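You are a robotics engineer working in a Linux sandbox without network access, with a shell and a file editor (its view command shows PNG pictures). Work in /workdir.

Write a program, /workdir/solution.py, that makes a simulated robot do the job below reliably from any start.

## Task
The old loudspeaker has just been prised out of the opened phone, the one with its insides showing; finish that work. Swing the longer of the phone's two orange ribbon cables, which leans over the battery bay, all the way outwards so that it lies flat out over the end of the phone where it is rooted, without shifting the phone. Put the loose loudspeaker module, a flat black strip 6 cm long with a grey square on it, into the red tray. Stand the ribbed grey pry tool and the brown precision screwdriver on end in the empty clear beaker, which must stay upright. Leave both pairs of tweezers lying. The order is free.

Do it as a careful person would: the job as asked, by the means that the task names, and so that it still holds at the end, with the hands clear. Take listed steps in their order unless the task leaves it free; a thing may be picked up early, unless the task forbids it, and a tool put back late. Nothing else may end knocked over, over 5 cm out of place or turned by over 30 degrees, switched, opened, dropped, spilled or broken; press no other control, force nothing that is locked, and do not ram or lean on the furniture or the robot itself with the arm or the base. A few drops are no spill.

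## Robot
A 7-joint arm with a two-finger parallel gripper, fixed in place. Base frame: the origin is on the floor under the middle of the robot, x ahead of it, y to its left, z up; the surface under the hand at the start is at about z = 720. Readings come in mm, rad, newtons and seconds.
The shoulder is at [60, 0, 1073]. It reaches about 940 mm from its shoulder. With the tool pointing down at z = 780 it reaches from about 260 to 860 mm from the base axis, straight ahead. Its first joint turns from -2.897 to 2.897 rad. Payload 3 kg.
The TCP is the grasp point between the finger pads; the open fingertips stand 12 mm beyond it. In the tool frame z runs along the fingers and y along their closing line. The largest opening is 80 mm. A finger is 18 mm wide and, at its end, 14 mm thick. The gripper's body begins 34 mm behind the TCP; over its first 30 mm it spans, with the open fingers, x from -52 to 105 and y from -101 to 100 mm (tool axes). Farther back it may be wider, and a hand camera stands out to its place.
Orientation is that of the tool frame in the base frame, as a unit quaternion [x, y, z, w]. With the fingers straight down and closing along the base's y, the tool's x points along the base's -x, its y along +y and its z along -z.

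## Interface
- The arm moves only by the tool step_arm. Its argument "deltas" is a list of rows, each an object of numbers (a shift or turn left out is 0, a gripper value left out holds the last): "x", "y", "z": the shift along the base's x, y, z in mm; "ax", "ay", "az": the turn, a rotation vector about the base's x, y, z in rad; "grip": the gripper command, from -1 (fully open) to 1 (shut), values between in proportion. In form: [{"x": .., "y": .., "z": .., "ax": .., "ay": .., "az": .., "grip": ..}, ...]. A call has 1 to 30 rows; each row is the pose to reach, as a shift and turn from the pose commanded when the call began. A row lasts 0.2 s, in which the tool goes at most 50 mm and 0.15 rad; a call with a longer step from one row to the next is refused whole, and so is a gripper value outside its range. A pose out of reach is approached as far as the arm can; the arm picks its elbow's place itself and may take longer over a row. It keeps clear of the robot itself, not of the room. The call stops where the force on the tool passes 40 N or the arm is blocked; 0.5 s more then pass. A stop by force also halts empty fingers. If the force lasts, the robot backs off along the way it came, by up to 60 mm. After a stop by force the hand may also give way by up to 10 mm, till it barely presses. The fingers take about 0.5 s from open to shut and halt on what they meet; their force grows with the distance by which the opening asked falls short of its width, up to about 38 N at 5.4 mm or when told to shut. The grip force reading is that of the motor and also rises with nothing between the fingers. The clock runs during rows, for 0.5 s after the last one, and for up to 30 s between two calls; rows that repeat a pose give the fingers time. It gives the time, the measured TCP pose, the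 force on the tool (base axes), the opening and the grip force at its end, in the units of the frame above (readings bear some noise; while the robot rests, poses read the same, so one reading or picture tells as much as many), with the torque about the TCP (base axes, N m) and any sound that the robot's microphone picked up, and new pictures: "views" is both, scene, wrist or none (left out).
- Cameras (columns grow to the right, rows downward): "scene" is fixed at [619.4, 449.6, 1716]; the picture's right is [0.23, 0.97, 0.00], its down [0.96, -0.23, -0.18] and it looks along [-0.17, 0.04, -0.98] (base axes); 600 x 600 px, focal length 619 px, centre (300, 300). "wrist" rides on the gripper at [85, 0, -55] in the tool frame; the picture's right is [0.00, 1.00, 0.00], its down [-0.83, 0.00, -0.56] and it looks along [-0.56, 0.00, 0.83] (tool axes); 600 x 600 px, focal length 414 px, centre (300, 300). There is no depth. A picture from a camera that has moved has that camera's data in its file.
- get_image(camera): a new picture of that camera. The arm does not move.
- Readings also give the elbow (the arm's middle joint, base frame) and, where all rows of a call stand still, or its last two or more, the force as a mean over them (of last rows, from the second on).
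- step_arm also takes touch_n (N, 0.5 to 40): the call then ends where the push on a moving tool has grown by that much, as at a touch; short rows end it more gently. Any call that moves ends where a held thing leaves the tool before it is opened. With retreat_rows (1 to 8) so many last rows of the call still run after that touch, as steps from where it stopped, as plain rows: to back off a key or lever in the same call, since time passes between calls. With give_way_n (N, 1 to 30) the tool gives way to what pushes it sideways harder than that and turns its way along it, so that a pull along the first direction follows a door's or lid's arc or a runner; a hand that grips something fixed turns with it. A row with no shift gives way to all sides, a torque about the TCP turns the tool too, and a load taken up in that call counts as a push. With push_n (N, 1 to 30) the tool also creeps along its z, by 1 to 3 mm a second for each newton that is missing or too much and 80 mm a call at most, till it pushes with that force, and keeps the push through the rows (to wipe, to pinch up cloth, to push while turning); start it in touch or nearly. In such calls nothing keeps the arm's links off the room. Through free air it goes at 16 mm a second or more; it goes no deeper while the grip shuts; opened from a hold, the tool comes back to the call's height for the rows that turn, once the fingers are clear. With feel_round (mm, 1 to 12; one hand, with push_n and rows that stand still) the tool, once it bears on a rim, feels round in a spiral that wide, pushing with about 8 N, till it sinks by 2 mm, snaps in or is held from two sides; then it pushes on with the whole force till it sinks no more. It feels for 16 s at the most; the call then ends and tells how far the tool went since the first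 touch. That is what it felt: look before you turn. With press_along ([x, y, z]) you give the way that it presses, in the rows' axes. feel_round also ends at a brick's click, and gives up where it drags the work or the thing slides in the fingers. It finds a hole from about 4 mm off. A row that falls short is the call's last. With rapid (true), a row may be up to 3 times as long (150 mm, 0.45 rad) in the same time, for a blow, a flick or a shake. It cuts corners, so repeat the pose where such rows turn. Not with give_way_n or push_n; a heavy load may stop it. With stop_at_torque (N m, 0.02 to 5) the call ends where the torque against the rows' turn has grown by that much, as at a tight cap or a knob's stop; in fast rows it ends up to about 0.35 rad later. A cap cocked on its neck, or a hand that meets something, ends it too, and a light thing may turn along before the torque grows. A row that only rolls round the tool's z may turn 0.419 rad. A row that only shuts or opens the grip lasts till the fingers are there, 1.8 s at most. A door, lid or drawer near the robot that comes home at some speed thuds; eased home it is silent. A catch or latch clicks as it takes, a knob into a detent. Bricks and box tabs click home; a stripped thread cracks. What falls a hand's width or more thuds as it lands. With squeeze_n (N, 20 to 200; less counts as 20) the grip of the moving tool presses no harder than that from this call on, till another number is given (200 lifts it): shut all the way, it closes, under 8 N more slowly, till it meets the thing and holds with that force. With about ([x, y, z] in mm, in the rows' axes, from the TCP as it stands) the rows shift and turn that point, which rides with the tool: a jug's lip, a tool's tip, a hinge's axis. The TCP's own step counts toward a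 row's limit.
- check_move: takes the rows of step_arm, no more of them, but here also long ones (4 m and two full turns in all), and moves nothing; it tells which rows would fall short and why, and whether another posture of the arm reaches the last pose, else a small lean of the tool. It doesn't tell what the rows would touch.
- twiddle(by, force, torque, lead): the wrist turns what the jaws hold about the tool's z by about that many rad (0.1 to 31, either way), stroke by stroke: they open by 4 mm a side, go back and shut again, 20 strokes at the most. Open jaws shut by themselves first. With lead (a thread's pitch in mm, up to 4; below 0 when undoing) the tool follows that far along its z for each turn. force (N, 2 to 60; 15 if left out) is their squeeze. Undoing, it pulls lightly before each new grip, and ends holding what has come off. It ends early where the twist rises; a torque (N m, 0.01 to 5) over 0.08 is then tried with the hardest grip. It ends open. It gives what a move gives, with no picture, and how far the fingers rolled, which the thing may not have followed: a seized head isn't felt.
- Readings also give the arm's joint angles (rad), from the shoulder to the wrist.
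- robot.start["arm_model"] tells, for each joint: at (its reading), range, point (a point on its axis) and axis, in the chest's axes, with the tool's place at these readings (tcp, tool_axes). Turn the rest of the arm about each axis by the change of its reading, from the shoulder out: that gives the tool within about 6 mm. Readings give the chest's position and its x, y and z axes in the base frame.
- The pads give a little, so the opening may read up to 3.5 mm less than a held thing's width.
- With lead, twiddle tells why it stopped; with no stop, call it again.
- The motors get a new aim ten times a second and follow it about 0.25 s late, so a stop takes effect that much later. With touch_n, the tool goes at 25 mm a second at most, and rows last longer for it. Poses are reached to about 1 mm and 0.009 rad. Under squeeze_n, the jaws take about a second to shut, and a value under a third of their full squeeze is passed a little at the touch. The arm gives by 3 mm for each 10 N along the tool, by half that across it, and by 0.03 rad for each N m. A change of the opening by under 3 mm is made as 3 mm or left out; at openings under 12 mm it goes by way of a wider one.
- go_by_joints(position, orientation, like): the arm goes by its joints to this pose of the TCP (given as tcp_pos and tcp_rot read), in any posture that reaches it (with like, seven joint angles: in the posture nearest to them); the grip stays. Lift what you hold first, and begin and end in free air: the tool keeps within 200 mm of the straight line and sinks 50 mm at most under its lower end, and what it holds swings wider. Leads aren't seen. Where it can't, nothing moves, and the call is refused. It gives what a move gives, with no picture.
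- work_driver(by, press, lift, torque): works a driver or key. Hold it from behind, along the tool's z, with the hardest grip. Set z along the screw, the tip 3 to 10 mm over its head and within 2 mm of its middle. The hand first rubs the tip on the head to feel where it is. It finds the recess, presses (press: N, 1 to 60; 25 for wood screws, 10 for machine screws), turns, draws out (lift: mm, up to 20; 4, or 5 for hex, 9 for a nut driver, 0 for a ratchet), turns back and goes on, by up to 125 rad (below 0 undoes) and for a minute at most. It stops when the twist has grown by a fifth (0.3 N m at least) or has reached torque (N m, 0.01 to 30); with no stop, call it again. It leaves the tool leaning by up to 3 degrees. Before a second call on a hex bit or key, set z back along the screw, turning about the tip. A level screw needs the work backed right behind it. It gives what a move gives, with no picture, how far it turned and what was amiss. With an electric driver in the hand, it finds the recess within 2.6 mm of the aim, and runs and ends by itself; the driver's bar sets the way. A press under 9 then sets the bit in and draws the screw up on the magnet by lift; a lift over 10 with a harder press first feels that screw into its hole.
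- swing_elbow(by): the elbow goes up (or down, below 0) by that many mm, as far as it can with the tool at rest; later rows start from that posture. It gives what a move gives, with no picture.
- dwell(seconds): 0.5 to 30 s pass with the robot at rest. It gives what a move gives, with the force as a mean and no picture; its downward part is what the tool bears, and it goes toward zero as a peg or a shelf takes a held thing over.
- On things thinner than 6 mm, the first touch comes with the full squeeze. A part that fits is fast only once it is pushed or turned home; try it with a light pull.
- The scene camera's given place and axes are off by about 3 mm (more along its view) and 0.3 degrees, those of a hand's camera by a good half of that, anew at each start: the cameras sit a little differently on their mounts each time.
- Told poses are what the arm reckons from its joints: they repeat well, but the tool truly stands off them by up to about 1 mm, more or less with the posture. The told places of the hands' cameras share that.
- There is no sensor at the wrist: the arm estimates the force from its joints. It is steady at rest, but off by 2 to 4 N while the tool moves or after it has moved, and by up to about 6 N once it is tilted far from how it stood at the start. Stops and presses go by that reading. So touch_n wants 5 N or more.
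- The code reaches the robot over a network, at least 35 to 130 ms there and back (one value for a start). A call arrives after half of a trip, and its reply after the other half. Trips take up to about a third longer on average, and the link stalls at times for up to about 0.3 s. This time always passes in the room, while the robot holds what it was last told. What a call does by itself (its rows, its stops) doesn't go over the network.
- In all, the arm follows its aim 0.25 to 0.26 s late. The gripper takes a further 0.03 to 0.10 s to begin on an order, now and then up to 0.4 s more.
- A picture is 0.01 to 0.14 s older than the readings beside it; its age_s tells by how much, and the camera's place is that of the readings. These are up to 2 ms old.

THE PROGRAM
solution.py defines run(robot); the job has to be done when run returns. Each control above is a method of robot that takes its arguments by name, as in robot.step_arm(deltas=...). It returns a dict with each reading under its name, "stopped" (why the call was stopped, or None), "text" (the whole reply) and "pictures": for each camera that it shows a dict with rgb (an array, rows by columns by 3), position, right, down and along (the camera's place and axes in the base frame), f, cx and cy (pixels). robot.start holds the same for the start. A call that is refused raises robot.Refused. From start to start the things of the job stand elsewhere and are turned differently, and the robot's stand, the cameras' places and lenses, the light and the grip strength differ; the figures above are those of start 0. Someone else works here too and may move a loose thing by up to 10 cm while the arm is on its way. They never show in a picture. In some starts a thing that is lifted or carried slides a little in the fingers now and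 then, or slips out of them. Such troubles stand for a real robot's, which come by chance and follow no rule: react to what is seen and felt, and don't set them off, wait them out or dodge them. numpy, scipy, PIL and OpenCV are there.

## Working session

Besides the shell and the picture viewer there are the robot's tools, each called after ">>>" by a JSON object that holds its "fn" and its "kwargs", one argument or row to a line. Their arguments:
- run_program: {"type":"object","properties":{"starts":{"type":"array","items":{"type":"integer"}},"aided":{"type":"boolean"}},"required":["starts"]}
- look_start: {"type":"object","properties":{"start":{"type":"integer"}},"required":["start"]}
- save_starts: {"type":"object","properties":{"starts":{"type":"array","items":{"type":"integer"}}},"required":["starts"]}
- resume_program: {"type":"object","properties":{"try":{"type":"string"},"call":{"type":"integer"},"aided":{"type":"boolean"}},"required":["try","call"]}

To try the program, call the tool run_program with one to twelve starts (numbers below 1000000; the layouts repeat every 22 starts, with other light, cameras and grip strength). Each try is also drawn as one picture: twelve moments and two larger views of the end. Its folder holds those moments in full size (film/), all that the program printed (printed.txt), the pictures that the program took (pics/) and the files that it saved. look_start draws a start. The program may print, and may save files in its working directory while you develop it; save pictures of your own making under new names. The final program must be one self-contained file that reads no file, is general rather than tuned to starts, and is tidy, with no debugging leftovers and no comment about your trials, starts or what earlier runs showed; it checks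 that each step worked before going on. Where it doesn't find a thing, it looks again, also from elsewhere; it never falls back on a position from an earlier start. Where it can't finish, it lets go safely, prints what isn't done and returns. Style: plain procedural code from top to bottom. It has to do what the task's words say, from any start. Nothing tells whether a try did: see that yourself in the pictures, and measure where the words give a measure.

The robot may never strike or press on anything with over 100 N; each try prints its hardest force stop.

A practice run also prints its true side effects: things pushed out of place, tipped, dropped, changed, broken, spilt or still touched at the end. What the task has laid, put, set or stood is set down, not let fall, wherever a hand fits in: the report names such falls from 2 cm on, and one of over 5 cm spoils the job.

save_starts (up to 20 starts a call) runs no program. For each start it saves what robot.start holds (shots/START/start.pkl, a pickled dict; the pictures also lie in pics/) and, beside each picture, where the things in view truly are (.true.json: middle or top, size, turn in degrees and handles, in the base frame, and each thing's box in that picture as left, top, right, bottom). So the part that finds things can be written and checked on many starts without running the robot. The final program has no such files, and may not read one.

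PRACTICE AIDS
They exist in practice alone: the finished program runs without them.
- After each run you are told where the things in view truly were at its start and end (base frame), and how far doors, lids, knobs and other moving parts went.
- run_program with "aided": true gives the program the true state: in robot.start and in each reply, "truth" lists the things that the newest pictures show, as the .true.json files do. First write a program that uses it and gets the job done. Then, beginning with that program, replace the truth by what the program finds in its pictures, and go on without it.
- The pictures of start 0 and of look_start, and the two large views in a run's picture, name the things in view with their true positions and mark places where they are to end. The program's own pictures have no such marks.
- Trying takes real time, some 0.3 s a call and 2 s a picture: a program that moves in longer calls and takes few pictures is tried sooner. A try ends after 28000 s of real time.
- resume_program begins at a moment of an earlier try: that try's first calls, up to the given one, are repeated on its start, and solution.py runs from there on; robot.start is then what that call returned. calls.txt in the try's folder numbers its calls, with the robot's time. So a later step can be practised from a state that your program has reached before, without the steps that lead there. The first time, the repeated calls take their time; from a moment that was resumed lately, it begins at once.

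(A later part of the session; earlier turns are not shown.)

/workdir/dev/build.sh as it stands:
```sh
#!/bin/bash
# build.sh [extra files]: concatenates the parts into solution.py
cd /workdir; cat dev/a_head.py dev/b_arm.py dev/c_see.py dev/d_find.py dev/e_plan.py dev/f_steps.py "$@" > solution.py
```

```bash
cd /workdir
cut -c1-190 runs/009_start0/log.txt | grep -v "scene"; echo; grep -E "cable|lower|go_by|STOP" runs/009_start1/log.txt runs/009_start2/log.txt -h | cut -c1-170
```

```text
   12   search beaker v1 wrist 0.95 [624.7 570.9] 0 err [-0.7  0.1]
   12 survey done cpu 10
   19   search opened phone v2 wrist 0.79 [395.5 483.4] 268 
   19   plan 0.5 [ 54.   19.8  27.7 -14.6  14.8] z [ -2 -64 -76] roll -0.00 [427.2 539.7 762.6] {'opening': 0.0, 'hand': [0.7, 0.0, 0.0, -1.0]}
   27   confirm opened phone v3 0.78 [0.7 0.9] -0.004 
   48     truth wide orange flat cable ([426.0, 416.0, 727.0], None, None, -0.0) None
   48   cable -3.0 v4 -0.0
   48 swing_cable done cpu 14
   54 survey done cpu 22
   70   search loudspeaker v6 wrist 0.93 [536.5 500.4] 0 err [ 0.5 -0.4]
   70 Traceback (most recent call last):
    return bound(*args, **kwds)
numpy._core._exceptions._UFuncOutputCastingError: Cannot cast ufunc 'multiply' output from dtype('float64') to dtype('bool') with casting rule 'same_kind'

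During handling of the above exception, another exception occurred:

Traceback (most recent call last):
  File "solution.py", line 947, in g
    try: after(r, *a, **k)
         ~~~~~^^^^^^^^^^^^
  File "solution.py", line 978, in <lambda>
    {k: np.round(v, 2).tolist() for k, v in vars(r).items() if k in ("final", "drop", "hand", "opening")}))
        ~~~~~~~~^^^^^^
numpy._core._exceptions._UFuncOutputCastingError: Cannot cast ufunc 'multiply' output from dtype('float64') to dtype('bool') with casting rule 'same_kind'

   84   confirm loudspeaker v7 0.90 [-1.5 -0.1] 0.005 err [ 2.  -0.2]
   90   lower 0.6 touch [0.0, -0.2, 0.4]
   93   grip 0.0 -> 58.0 38.1
   98     truth old loudspeaker module ([622.0, 373.0, 992.0], -74.0, 7, None) [989.0, 995.0]
   98   search red tray v8 wrist 0.97 [633.9 328.4] 180 err [-1.1 -1.6]
   98   plan 0.0 [99.   9.1 71.3 37.6 99. ] z [ -9  15 -98] roll -0.00 [633.2 329.4 737.1] {'opening': 71.0}
  107   lower 1.2 touch [0.0, 0.2, 1.1]
  109   grip 71.0 -> 71.0 0.0
  113     truth old loudspeaker module ([633.0, 328.0, 726.0], -60.0, 0, None) [724.0, 727.0]
  113   search loudspeaker v9 wrist 0.96 [632.7 325.8] 31 err [1.4 1.8]
  113 stow_speaker done cpu 28
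  118 survey done cpu 36
  134   search screwdriver v11 wrist 0.57 [439.2 637.1] 146 err [-0.1 -4.8]
  134 Traceback (most recent call last):
  File "solution.py", line 947, in g
    try: after(r, *a, **k)
         ~~~~~^^^^^^^^^^^^
  File "solution.py", line 978, in <lambda>
    {k: np.round(v, 2).tolist() for k, v in vars(r).items() if k in ("final", "drop", "hand", "opening")}))
        ~~~~~~~~^^^^^^
    return _wrapfunc(a, 'round', decimals=decimals, out=out)
    return _wrapit(obj, method, *args, **kwds)
    result = getattr(arr, method)(*args, **kwds)
numpy._core._exceptions._UFuncOutputCastingError: Cannot cast ufunc 'multiply' output from dtype('float64') to dtype('bool') with casting rule 'same_kind'

  146   confirm screwdriver v12 0.63 [4.4 1.2] 0.015 err [-4.6 -5.9]
  152   lower 2.7 touch [0.3, -0.2, 2.4]
  152   ! stand_tool the fingers met something above the table
  153   grip 23.4 -> 23.2 0.1
  154 recover done cpu 43
  160 survey done cpu 51
  179   search screwdriver v14 wrist 0.61 [437.1 638.5] 142 err [-2.8 -2.7]
  179 Traceback (most recent call last):
    return bound(*args, **kwds)
numpy._core._exceptions._UFuncOutputCastingError: Cannot cast ufunc 'multiply' output from dtype('float64') to dtype('bool') with casting rule 'same_kind'

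During handling of the above exception, another exception occurred:

Traceback (most recent call last):
  File "solution.py", line 947, in g
    try: after(r, *a, **k)
         ~~~~~^^^^^^^^^^^^
  File "solution.py", line 978, in <lambda>
    {k: np.round(v, 2).tolist() for k, v in vars(r).items() if k in ("final", "drop", "hand", "opening")}))
        ~~~~~~~~^^^^^^
numpy._core._exceptions._UFuncOutputCastingError: Cannot cast ufunc 'multiply' output from dtype('float64') to dtype('bool') with casting rule 'same_kind'

  185   confirm screwdriver v15 0.57 [2.4 1.9] 0.044 err [-5.4 -4.4]
  191   lower 1.0 touch [0.1, -0.2, 1.5]
  193   grip 0.0 -> 8.4 37.6
  195   plan 1.2 [56.1 62.3  7.5  7.5  1.5] z [ -7  19 -98] roll -0.19 [362.4 585.3 737.5] {'opening': 24.0}
  208   lower -0.5 touch [0.6, -0.6, 0.7]
  210   grip 21.4 -> 21.1 0.1
  215     truth precision screwdriver ([327.0, 590.0, 726.0], -6.0, 14, None) [718.0, 735.0]
  215   search screwdriver v16 wrist 0.66 [328.1 589.9] 174 err [-3.9  0.1]
  215 Traceback (most recent call last):
    return bound(*args, **kwds)
numpy._core._exceptions._UFuncOutputCastingError: Cannot cast ufunc 'multiply' output from dtype('float64') to dtype('bool') with casting rule 'same_kind'

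During handling of the above exception, another exception occurred:

Traceback (most recent call last):
  File "solution.py", line 947, in g
    try: after(r, *a, **k)
         ~~~~~^^^^^^^^^^^^
  File "solution.py", line 978, in <lambda>
    {k: np.round(v, 2).tolist() for k, v in vars(r).items() if k in ("final", "drop", "hand", "opening")}))
        ~~~~~~~~^^^^^^
numpy._core._exceptions._UFuncOutputCastingError: Cannot cast ufunc 'multiply' output from dtype('float64') to dtype('bool') with casting rule 'same_kind'

  228   confirm screwdriver v17 0.68 [-1.1  3.3] 0.041 err [-2.9 -3.1]
  235   lower 0.6 touch [-0.3, -1.3, 0.7]
  236   grip 0.0 -> 8.7 38.3
  243     truth precision screwdriver ([626.0, 567.0, 927.0], -57.0, 29, None) [895.0, 958.0]
  243   search beaker v18 wrist 0.27 [579.8 463. ] 0 err [ 44.2 108. ]
  249   search beaker v19 wrist 0.27 [579.4 462.5] 0 err [ 44.6 108.5]
  252     truth precision screwdriver ([389.0, 641.0, 927.0], -22.0, 29, None) [895.0, 959.0]
  252   search beaker v20 wrist 0.34 [430.1 705. ] 0 err [ 193.9 -134. ]
  254     truth precision screwdriver ([433.0, 703.0, 927.0], -41.0, 29, None) [895.0, 958.0]
  254   search beaker v21 wrist 0.38 [392.2 599.3] 0 err [231.8 -28.3]
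  257   go_by_joints [0.9 1.2 0.  0.4 0.3 1.2 1.7] [0.8 1.3 0.3 0.6 0.  1.  1.7] [520.9 714.1 973.1] [686.3 861.1 996.2]
  266   lower 0.0 touch [0.0, 0.2, 0.7]
  268   grip 21.7 -> 21.7 0.1
  271   grip 27.7 -> 27.6 0.0
  272 recover done cpu 71
  278     truth precision screwdriver ([326.0, 587.0, 726.0], -4.0, 7, None) [719.0, 734.0]
  278 survey done cpu 79
  294   search screwdriver v23 wrist 0.63 [329.7 586.5] 177 err [-1.3 -0.2]
  294 Traceback (most recent call last):
    return bound(*args, **kwds)
numpy._core._exceptions._UFuncOutputCastingError: Cannot cast ufunc 'multiply' output from dtype('float64') to dtype('bool') with casting rule 'same_kind'

During handling of the above exception, another exception occurred:

Traceback (most recent call last):
  File "solution.py", line 947, in g
    try: after(r, *a, **k)
         ~~~~~^^^^^^^^^^^^
  File "solution.py", line 978, in <lambda>
    {k: np.round(v, 2).tolist() for k, v in vars(r).items() if k in ("final", "drop", "hand", "opening")}))
        ~~~~~~~~^^^^^^
numpy._core._exceptions._UFuncOutputCastingError: Cannot cast ufunc 'multiply' output from dtype('float64') to dtype('bool') with casting rule 'same_kind'

  304   confirm screwdriver v24 0.73 [0.3 1.4] 0.001 err [-1.6 -1.6]
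  311   lower 0.4 touch [0.5, -0.1, 0.7]
  312   grip 0.0 -> 8.4 37.9
  319     truth precision screwdriver ([629.0, 564.0, 926.0], -58.0, 30, None) [894.0, 959.0]
  319   search beaker v25 wrist 0.26 [601.7 661.1] 0 err [ 22.3 -90.1]
  325   search beaker v26 wrist 0.27 [600.1 661.8] 0 err [ 23.9 -90.8]
  328     truth precision screwdriver ([452.0, 696.0, 927.0], -42.0, 30, None) [894.0, 959.0]
  328   search beaker v27 wrist 0.39 [397.9 595.1] 0 err [226.1 -24.1]
  332     truth precision screwdriver ([406.0, 595.0, 927.0], -9.0, 30, None) [894.0, 959.0]
  332   search beaker v28 wrist 0.27 [456.5 676.8] 0 err [ 167.5 -105.8]
  334     truth precision screwdriver ([562.0, 525.0, 927.0], -26.0, 30, None) [895.0, 959.0]
  334   search beaker v29 wrist 0.65 [625.3 569.9] 0 err [-1.3  1.1]
  337     truth precision screwdriver ([630.0, 562.0, 927.0], -58.0, 30, None) [895.0, 959.0]
  337   search beaker v30 wrist 0.28 [565.8 461.4] 0 err [ 58.2 109.6]
  341     truth precision screwdriver ([392.0, 395.0, 926.0], 15.0, 30, None) [894.0, 959.0]
  341   search beaker v31 wrist 0.22 [508.3 274.1] 0 err [115.7 296.9]
  345     truth precision screwdriver ([710.0, 180.0, 927.0], -40.0, 30, None) [895.0, 959.0]
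  345   search beaker v32 wrist 0.28 [747.1  46.1] 0 err [-123.1  524.9]
  350     truth precision screwdriver ([370.0, 629.0, 927.0], -22.0, 29, None) [895.0, 959.0]
  350   search beaker v33 wrist 0.29 [429. 690.] 0 err [ 195. -119.]
  353     truth precision screwdriver ([592.0, 541.0, 926.0], -44.0, 29, None) [894.0, 958.0]
  353   search beaker v34 wrist 0.47 [624.  569.8] 0 err [0.  1.2]
  356     truth precision screwdriver ([629.0, 562.0, 926.0], -58.0, 29, None) [894.0, 958.0]
  356   search beaker v35 wrist 0.27 [600.8 660.2] 0 err [ 23.2 -89.2]
  360     truth precision screwdriver ([451.0, 193.0, 927.0], 9.0, 30, None) [895.0, 959.0]
  360   search beaker v36 wrist 0.30 [435.5 273.2] 0 err [188.5 297.8]
  362     truth precision screwdriver ([443.0, 280.0, 927.0], 35.0, 30, None) [895.0, 959.0]
  362   search beaker v37 wrist 0.31 [547.  141.4] 0 err [ 77.  429.6]
  369   go_by_joints [ 0.2 -1.5 -0.2  2.8 -0.1  2.   0.5] [-0.4 -1.6  0.1  2.9  0.1  2.   0. ] [ 155.1   -4.6 1128. ] [ 98.5  -5.7 994.4]
  381   lower 1.4 touch [0.3, 0.1, 1.5]
  383   grip 21.4 -> 21.7 0.0
  386   grip 27.7 -> 27.6 0.0
  387 recover done cpu 100
  393     truth precision screwdriver ([327.0, 585.0, 726.0], -4.0, 1, None) [719.0, 734.0]
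  393 survey done cpu 109
  412   search pry tool v39 wrist 0.84 [399.7 685.5] 532 err [-1.4  0.3]
  412 Traceback (most recent call last):
  File "solution.py", line 947, in g
    try: after(r, *a, **k)
         ~~~~~^^^^^^^^^^^^
  File "solution.py", line 978, in <lambda>
    {k: np.round(v, 2).tolist() for k, v in vars(r).items() if k in ("final", "drop", "hand", "opening")}))
        ~~~~~~~~^^^^^^
    return _wrapfunc(a, 'round', decimals=decimals, out=out)
    return _wrapit(obj, method, *args, **kwds)
    result = getattr(arr, method)(*args, **kwds)
numpy._core._exceptions._UFuncOutputCastingError: Cannot cast ufunc 'multiply' output from dtype('float64') to dtype('bool') with casting rule 'same_kind'

  418   confirm pry tool v40 0.84 [0.7 0.5] -0.001 err [-2.1 -0.2]
  424   lower 0.8 touch [-0.2, -0.2, 1.2]
  426   grip 0.0 -> 7.8 37.7
  429   plan 2.5 [11.8  6.1 17.5 -7.1  3.4] z [   7   -6 -100] roll -0.05 [451.1 587.8 734.8] {'opening': 23.0}
  446   lower 0.8 touch [0.2, 0.4, 2.2]
  448   grip 20.8 -> 20.8 0.0
  453     truth ribbed pry tool ([447.0, 599.0, 724.0], 111.0, 0, None) [720.0, 729.0]
  453   search pry tool v41 wrist 0.72 [446.5 599.5] 112 err [-0.7 -0.3]
  453 Traceback (most recent call last):
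    return bound(*args, **kwds)
numpy._core._exceptions._UFuncOutputCastingError: Cannot cast ufunc 'multiply' output from dtype('float64') to dtype('bool') with casting rule 'same_kind'

During handling of the above exception, another exception occurred:

Traceback (most recent call last):
  File "solution.py", line 947, in g
    try: after(r, *a, **k)
         ~~~~~^^^^^^^^^^^^
  File "solution.py", line 978, in <lambda>
    {k: np.round(v, 2).tolist() for k, v in vars(r).items() if k in ("final", "drop", "hand", "opening")}))
        ~~~~~~~~^^^^^^
numpy._core._exceptions._UFuncOutputCastingError: Cannot cast ufunc 'multiply' output from dtype('float64') to dtype('bool') with casting rule 'same_kind'

  466   confirm pry tool v42 0.76 [-0.4  1.2] -0.001 err [-0.3 -1.5]
  472   lower 0.7 touch [0.1, -1.5, 1.4]
  474   grip 0.0 -> 7.8 37.6
  481     truth ribbed pry tool ([621.0, 578.0, 931.0], 121.0, 22, None) [896.0, 965.0]
  481   search beaker v43 wrist 0.24 [673.4 630.1] 0 err [-49.4 -59.1]
  487   search beaker v44 wrist 0.53 [620.7 569.7] 0 err [3.3 1.3]
  487   plan 0.2 [13.4 99.  59.7 25.9 99. ] z [ 57 -33 -76] roll 0.00 [625.6 565.9 857.9] {'drop': 0, 'opening': 20.0}
  501   lower 1.4 touch [0.4, 1.0, 2.3]
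  502   grip 20.0 -> 19.8 0.0
  509     truth ribbed pry tool ([629.0, 568.0, 793.0], 150.0, 59, None) [722.0, 864.0]
  509   search beaker v45 wrist 0.90 [622.6 570.1] 0 err [1.4 0.9]
  509 stand_tool done cpu 134

   43     truth wide orange flat cable ([525.0, -7.0, 727.0], None, None, 0.1) None
   43   cable -4.0 v4 0.1
   43 swing_cable done cpu 12
   79   lower 0.6 touch [-1.8, 1.3, 2.5]
   97   lower 0.7 touch [-2.3, 2.4, 5.5]
  136   lower 2.3 touch [-1.5, 1.5, 4.2]
  150   go_by_joints [-0.6  0.2  0.9  2.3 -0.1  0.5 -1.9] [ 0.3  0.2  0.   2.3  0.2  0.4 -2.2] [593.9 173.4 954.4] [593.9 173.  954.6]
  158   lower 0.3 touch [-1.5, 1.6, 1.7]
  188   lower 0.4 touch [0.5, 2.7, 2.5]
  204   go_by_joints [ 0.8  0.7 -0.9  1.6 -0.3  0.9  1.5] [ 0.2  0.5 -0.   1.6 -0.8  1.1  1.9] [ 762.1  -11.9 1035.3] [ 761.5  -11.9 1035.7]
  214   lower -0.2 free [-1.3, 1.8, 3.7]
  262   lower 0.5 touch [-1.8, -0.1, 1.3]
  289   lower -0.3 touch [-0.3, 1.1, 3.2]
  317   lower 2.9 touch [0.7, 0.2, 3.4]
  356   lower 2.8 touch [0.0, 0.6, 4.7]
  392   lower 1.5 touch [1.1, 1.2, 2.0]
  407   lower 0.0 touch [-0.8, 1.6, 2.8]
  432   lower 7.0 touch [0.9, 1.7, 4.0]
   51     truth wide orange flat cable ([426.0, 316.0, 727.0], None, None, -0.0) None
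   51   cable 82.0 v4 -0.0
   51   ! swing_cable the cable does not lie flat
  106   go_by_joints [-0.2  0.4  0.7  1.9 -0.1  1.2 -2.5] [ 0.5  0.3  0.   2.   0.2  1.1 -2.7] [527.2 299.3 969.3] [527.4 299.2 969.6]
  109   cable -3.0 v8 -0.0
  109 swing_cable done cpu 26
  147   lower 1.5 touch [0.0, -0.9, 1.0]
  166   lower 0.9 touch [0.9, -0.8, 0.9]
  211   lower 1.6 touch [-0.4, -0.5, 0.1]
  225   lower -0.2 touch [0.5, -0.7, 1.2]
  252   lower 1.4 touch [0.3, -0.1, -0.2]
  274   go_by_joints [ 1.1  1.1  0.1  0.5 -0.1  1.3  0.5] [1.  1.2 0.2 0.6 0.  1.2 0.6] [ 437.5  751.2 1006. ] [527.6 947.  995.9]
  284   lower -0.4 touch [0.6, -0.6, 1.7]
  328   lower 1.2 touch [0.8, -1.6, 1.5]
  353   go_by_joints [1.1 1.2 0.  0.5 0.  1.3 0.5] [1.  1.2 0.2 0.6 0.  1.2 0.6] [ 433.   753.1 1005.5] [527.  946.5 995.4]
  362   lower 0.3 touch [-0.9, -1.1, 0.9]
  408   lower 1.4 touch [0.8, -1.3, 1.1]
  433   go_by_joints [ 1.1  1.2 -0.1  0.4  0.1  1.3  0.5] [1.  1.2 0.2 0.6 0.  1.2 0.6] [431.9 754.4 994.9] [527.5 946.7 995.9]
  442   lower -0.1 touch [1.3, -0.2, 0.4]
  490   lower 1.9 touch [0.9, 0.3, -0.1]
  507   lower -0.2 touch [-1.1, -0.7, 1.3]
  531   lower 10.3 free [0.8, -0.2, 7.1]
  573   lower 10.6 touch [1.9, -1.1, 1.8]
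  614   lower 8.0 touch [1.4, -1.2, 2.1]
```

```bash
cd /workdir && ls dev tmp runs && cat dev/build.sh && cat dev/a_head.py dev/b_arm.py
```

```text
dev:
a_head.py
b_arm.py
build.sh
c_see.py
d_find.py
e_plan.py
f_steps.py
y_debug.py
z_collect.py
z_probe.py

runs:
003_start0
004_start2
005_start2
006_start15
006_start20
006_start21
006_start5
007_start0
008_start0
009_start0
009_start1
009_start2

tmp:
a.png
avg.py
b.png
base.py
box.py
data.py
evalsee.py
fp.py
handgeo.py
lib.py
m0.png
m1.png
m2.png
m3.png
m4.png
m5.png
maps.py
mont.py
o1
o2
ov.py
ov2.py
plan.py
reach.py
#!/bin/bash
# build.sh [extra files]: concatenates the parts into solution.py
cd /workdir; cat dev/a_head.py dev/b_arm.py dev/c_see.py dev/d_find.py dev/e_plan.py dev/f_steps.py "$@" > solution.py
"""Finishes the phone job: ribbon cable out flat, loudspeaker into the tray, two tools into the beaker.

Lengths are in mm and angles in rad, in the robot's base frame unless a comment says otherwise.
"""
from itertools import product
from types import SimpleNamespace

import cv2
import numpy as np
from scipy import fft, ndimage, optimize
from scipy.spatial.transform import Rotation

UP = np.array([0.0, 0.0, 1.0])
TABLE = 720.0
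CEILING = TABLE + 175.0                           # the things around the work stay under this
CAMERA_AT = np.array([85.0, 0.0, -55.0])          # hand camera, tool frame
CAMERA_ALONG = np.array([-0.563, 0.0, 0.826])

BEAKER_RADIUS, BEAKER_FOOT, BEAKER_HEIGHT, BEAKER_FLOOR = 39.5, 36.0, 115.0, 4.0
TRAY_HEIGHT, TRAY_FLOOR = 50.0, 3.0
BULKY_HEIGHT = 60.0

# Colours are log brightness, redness and blueness, each relative to the table's wood.
BLACK, GREY, STEEL = (-0.95, -0.11, 0.39), (-0.15, -0.1, 0.35), (-0.12, -0.16, 0.42)
GREEN, COPPER, RED = (-1.0, -0.3, 0.33), (-0.65, 0.23, 0.1), (-0.95, 0.75, 0.33)
BRONZE, BRASS, DULL_BROWN = (-0.42, 0.01, 0.11), (-0.75, 0.04, -0.03), (-0.62, -0.03, 0.22)
EMPHASIS = np.array([1.0, 2.0, 2.0])

# Each thing as seen from above: the height of its outline over the table, the map scale for a search,
# the least match that counts, and its patches (from and to along it, from and to across it, colour).
PHONE = SimpleNamespace(name="opened phone", height=5.0, scale=3.0, least=0.45, patches=[
    (-75, 75, -36.5, 36.5, BLACK), (-37, 48, -33, 35, GREY), (-21, 36, 9, 14, BLACK), (10, 47, -28, -20, COPPER),
    (-61, -42, -6, 22, GREY), (-61, -54, -31, -9, GREY), (53, 68, -25, -7, GREY), (50, 72, 0, 22, GREEN)])
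TRAY = SimpleNamespace(name="red tray", height=TRAY_HEIGHT, scale=4.0, least=0.75, patches=[
    (-120, 120, -95, 95, RED)])
SPEAKER = SimpleNamespace(name="loudspeaker", height=3.0, scale=2.0, least=0.6, patches=[
    (-29.5, 0, -10.5, 10.5, BLACK), (0, 21, -10.5, 10.5, BLACK), (21, 29.5, -8, 6, BLACK), (-24, -6, -8.5, 6.5, GREY)])
DRIVER = SimpleNamespace(name="screwdriver", height=6.5, scale=2.0, least=0.4, patches=[
    (-54, -13, -5, 5, BRONZE), (-13, 10, -6.2, 6.2, BRONZE), (10, 30, -6.2, 6.2, BRONZE), (30, 38, -4, 4, BRONZE),
    (38, 58.5, -0.9, 0.9, BRONZE), (-58.5, -52, -7.5, 7.5, BRASS), (-51, -44, -5, 5, (-1.1, -0.09, 0.33))])
PRY = SimpleNamespace(name="pry tool", height=4.5, scale=2.0, least=0.5, patches=[
    (-80, -63, -4.5, 4.5, DULL_BROWN), (-63, -28, -4.5, 4.5, STEEL), (-28, 6, -4.5, 4.5, STEEL),
    (6, 40, -4.5, 4.5, STEEL), (40, 58, -3.8, 3.8, DULL_BROWN), (58, 78, -2, 2, (-0.25, -0.05, 0.27))])
BEAKER = SimpleNamespace(name="beaker", least=0.5)

# How each loose thing is held: the height of its middle, and the places along it with the width there.
# The tools can be stood up only from a place behind the last figure.
SPEAKER.middle, SPEAKER.width, SPEAKER.holds = 1.5, 21.0, (0, -7, 7, -14, 14, -20, -24)
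DRIVER.middle, DRIVER.width, DRIVER.holds, DRIVER.top = 7.0, 10.0, (-39, -35, -30, -24, -10, 5, 18), -34
PRY.middle, PRY.width, PRY.holds, PRY.top = 4.5, 9.0, (-54, -46, -34, -24, -14, -5, 3, 10, 20), -45

HINGE = np.array([49.1, 26.7, 7.0])               # root of the long cable: along and across the phone, and up
BENCH = 480.0                                     # half the side of the square that the scene camera is searched in
NOTHING = SimpleNamespace(corner=np.zeros(2), scale=1.0, field=np.full((1, 1), 999.0))      # an empty chart

# ---------------------------------------------------------------- geometry and the arm

def check(condition, trouble):
    if not condition:
        raise RuntimeError(trouble)


def turn(vector):
    return Rotation.from_rotvec(vector).as_matrix()


def turn_between(start, end):
    return Rotation.from_matrix(end @ np.swapaxes(start, -1, -2)).as_rotvec()


def level(angle):
    return np.array([np.cos(angle), np.sin(angle), 0.0])


def bearing(vector):
    return np.arctan2(vector[1], vector[0])


def hand_axes(heading, lean=0.0, roll=0.0):
    """Tool axes with the camera looking towards heading; lean swings the fingers that way, roll to the left."""
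    ahead = level(heading)
    left = np.cross(UP, ahead)
    return turn(ahead * roll) @ turn(-left * lean) @ np.column_stack([-ahead, left, -UP])


def forward(job, joints):
    """For rows of joint angles: the TCP, the tool axes, and each joint's point and axis."""
    model = job.model
    rotation = np.tile(np.eye(3), (len(joints), 1, 1))
    shift = np.tile(job.chest, (len(joints), 1))
    points, axes = [], []
    for j in range(7):
        points.append(rotation @ model["point"][j] + shift)
        axes.append(rotation @ model["axis"][j])
        step = turn(axes[j] * (joints[:, j:j + 1] - model["at"][j]))
        rotation = step @ rotation
        shift = np.einsum("nij,nj->ni", step, shift - points[j]) + points[j]
    return (rotation @ model["tcp"] + shift, rotation @ model["tool_axes"].T,
            np.stack(points, 1), np.stack(axes, 1))


def postures(job, places, frames):
    """Elbow-up joint angles for rows of poses, and which poses they reach with room to spare."""
    low, high = job.model["range"][:, 0] + 0.12, job.model["range"][:, 1] - 0.12
    low[3] = 0.56
    wrists = places - 207 * frames[:, :, 2] - job.shoulder
    swing = np.arctan2(wrists[:, 1], wrists[:, 0])
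    roll = swing - np.arctan2(-frames[:, 0, 1], frames[:, 1, 1])
    middle = (low[6] + high[6]) / 2
    joints = np.tile([0.0, 0.7, 0.0, 1.5, 0.0, 1.0, 0.0], (len(places), 1))
    joints[:, 0], joints[:, 6] = swing, (roll - middle + np.pi) % (2 * np.pi) - np.pi + middle
    freedom = np.tile([1.0, 1.0, 0.2, 1.0, 1.0, 1.0, 1.0], (len(places), 1))
    weight = freedom
    for _ in range(40):
        tcp, tool, points, axes = forward(job, joints)
        error = np.hstack([(places - tcp) / 300, turn_between(tool, frames)])
        jacobian = np.concatenate([np.cross(axes, tcp[:, None] - points) / 300, axes], 2) * weight[:, :, None]
        normal = np.swapaxes(jacobian, 1, 2) @ jacobian + 0.002 * np.eye(6)
        step = weight * (jacobian @ np.linalg.solve(normal, error[:, :, None]))[:, :, 0]
        wanted = joints + step / np.maximum(1, np.abs(step).max(1, keepdims=True) / 0.3)
        joints = np.clip(wanted, low, high)
        weight = np.where(joints == wanted, freedom, 0.05)
    return joints, np.abs(error).max(1) < 0.003


def note(job, reply):
    job.reply = reply
    job.place = np.array(reply["tcp_pos"], float)
    job.frame = Rotation.from_quat(reply["tcp_rot"]).as_matrix()
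    job.joints = np.array(reply["joint angles"], float)
    job.opening = reply["opening"]


def follow(job, poses, opening=None, **options):
    """Runs the tool through closely spaced poses; False if it was stopped on the way."""
    for first in range(0, len(poses), 30):
        rows = []
        for place, frame in poses[first:first + 30]:
            values = [*(place - job.place), *turn_between(job.frame, frame)]
            rows.append(dict(zip(("x", "y", "z", "ax", "ay", "az"), map(float, values))))
            if opening is not None:
                rows[-1]["grip"] = float(1 - opening / 40)
        note(job, job.robot.step_arm(deltas=rows, **options))
        check(job.opening > job.width - 4, "it slipped out of the fingers")
        if job.reply["stopped"]:
            return False
    return True


def grip(job, opening):
    note(job, job.robot.step_arm(deltas=[{"grip": float(1 - opening / 40)}] * 2))


def line(start, end, pace):
    """Poses from start (left out) to end, at most pace apart."""
    shift, twist = end[0] - start[0], turn_between(start[1], end[1])
    count = int(max(1, np.ceil(np.linalg.norm(shift) / pace), np.ceil(np.linalg.norm(twist) / 0.11)))
    return [(start[0] + shift * k / count, turn(twist * k / count) @ start[1]) for k in range(1, count + 1)]


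def is_at(job, place, frame):
    return np.linalg.norm(job.place - place) < 3 and np.linalg.norm(turn_between(job.frame, frame)) < 0.04


def move(job, place, frame=None, pace=30.0, **options):
    """Goes straight to a pose; True if it got there."""
    frame = job.frame if frame is None else frame
    return follow(job, line((job.place, job.frame), (place, frame), pace), **options) and is_at(job, place, frame)


def raised(job, place, frame):
    """The place, lifted so that the hand and what it holds pass over everything."""
    lowest = place[2] + (np.vstack([hand_shape(job.opening), job.load]) @ frame[2]).min()
    return place + UP * max(0.0, CEILING - lowest)


def travel(job, place, frame, opening=None):
    """Goes up, over the bench and down to a pose."""
    start = raised(job, job.place, job.frame)
    if start[2] > job.place[2] + 2:
        move(job, start)
        check(job.place[2] > start[2] - 20, "the hand could not rise")
    above = raised(job, place, frame)
    goal = postures(job, above[None], frame[None])[0][0]
    count = int(np.abs(goal - job.joints).max() / 0.2) + 2
    places, frames = forward(job, np.linspace(job.joints, goal, count))[:2]
    stations = [(job.place, job.frame)] + [(raised(job, p, f), f) for p, f in zip(places[1:-1], frames[1:-1])]
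    stations.append((above, frame))
    follow(job, [pose for a, b in zip(stations, stations[1:]) for pose in line(a, b, 38.0)], opening)
    if not is_at(job, above, frame) or np.abs(job.joints - goal).max() > 0.7:
        move(job, job.place + 40 * UP)
        note(job, job.robot.go_by_joints(position=(above + 40 * UP).tolist(), like=goal.tolist(),
                                         orientation=Rotation.from_matrix(frame).as_quat().tolist()))
    check(is_at(job, place, frame) or move(job, place, frame), "the hand did not get to its place")


def lower(job, place, beyond):
    """Lowers the hand gently to a place and a little beyond; how far over the place it came to rest."""
    if move(job, place + 7 * UP, pace=5.0, touch_n=9):
        move(job, place - beyond * UP, pace=1.0, touch_n=5)
    return job.place[2] - place[2]


def block(x, y, z, spacing):
    """Points on the faces of a box."""
    ticks = [np.linspace(a, b, int(np.ceil(abs(b - a) / spacing)) + 1) for a, b in (x, y, z)]
    grid = np.stack(np.meshgrid(*ticks, indexing="ij"), -1)
    inside = np.zeros(grid.shape[:3], bool)
    inside[1:-1, 1:-1, 1:-1] = True
    return grid[~inside]


HAND_BODY = np.vstack([
    block((-23, 23), (-103, 103), (-52, -34), 6), block((-31, 31), (-103, 103), (-110, -66), 15),
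    block((-53, -32), (-17, 17), (-84, -47), 7), block((74, 104), (-14, 14), (-84, -55), 8),
    block((30, 74), (-6, 6), (-98, -76), 12), block((-70, 45), (-85, 50), (-160, -114), 25)])
PAD = block((-9, 9), (0, 0), (-8, 12), 1.0)
FINGER = np.vstack([block((-9, 9), (0, 14), (-8, 12), 4.7), block((-10, 10), (8, 20), (-17, -12), 5),
                    block((-10.5, 10.5), (12, 26), (-33, -22), 5.5)])


def hand_shape(opening):
    finger = FINGER + [0, opening / 2, 0]
    return np.vstack([finger, finger * [1, -1, 1], HAND_BODY])


def look_from(job, target, height, across=None):
    """A hand pose from which the camera sees the target from above, or slantwise across a heading."""
    outward = bearing(target - job.shoulder)
    places, frames, costs = [], [], []
    for heading, lean, slant, spread in product(outward + np.arange(-1.8, 3.3, 0.3), (-0.3, 0, 0.3),
                                                (0.1, 0.3, 0.5, 0.7), (0, 0.3)):
        frame = turn(np.cross(level(outward), UP) * spread) @ hand_axes(heading, lean)
        sight = (level(heading) * np.sin(slant) - UP * np.cos(slant)) @ frame
        aside = np.linalg.norm(sight - CAMERA_ALONG)
        if aside < 0.36 and sight @ np.cross(CAMERA_ALONG, [0, 1, 0]) < 0.05:
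            places.append(raised(job, target - frame @ (sight * height / np.cos(slant) + CAMERA_AT), frame))
            frames.append(frame)
            fault = slant if across is None else 3 * (0.7 - slant + abs(np.cos(heading - across)))
            costs.append(fault + aside + 0.3 * spread)
    joints, reached = postures(job, np.array(places), np.array(frames))
    costs = np.array(costs) + 0.12 * np.abs(joints - job.joints).max(1) + 9 * ~reached
    return places[costs.argmin()], frames[costs.argmin()]
```

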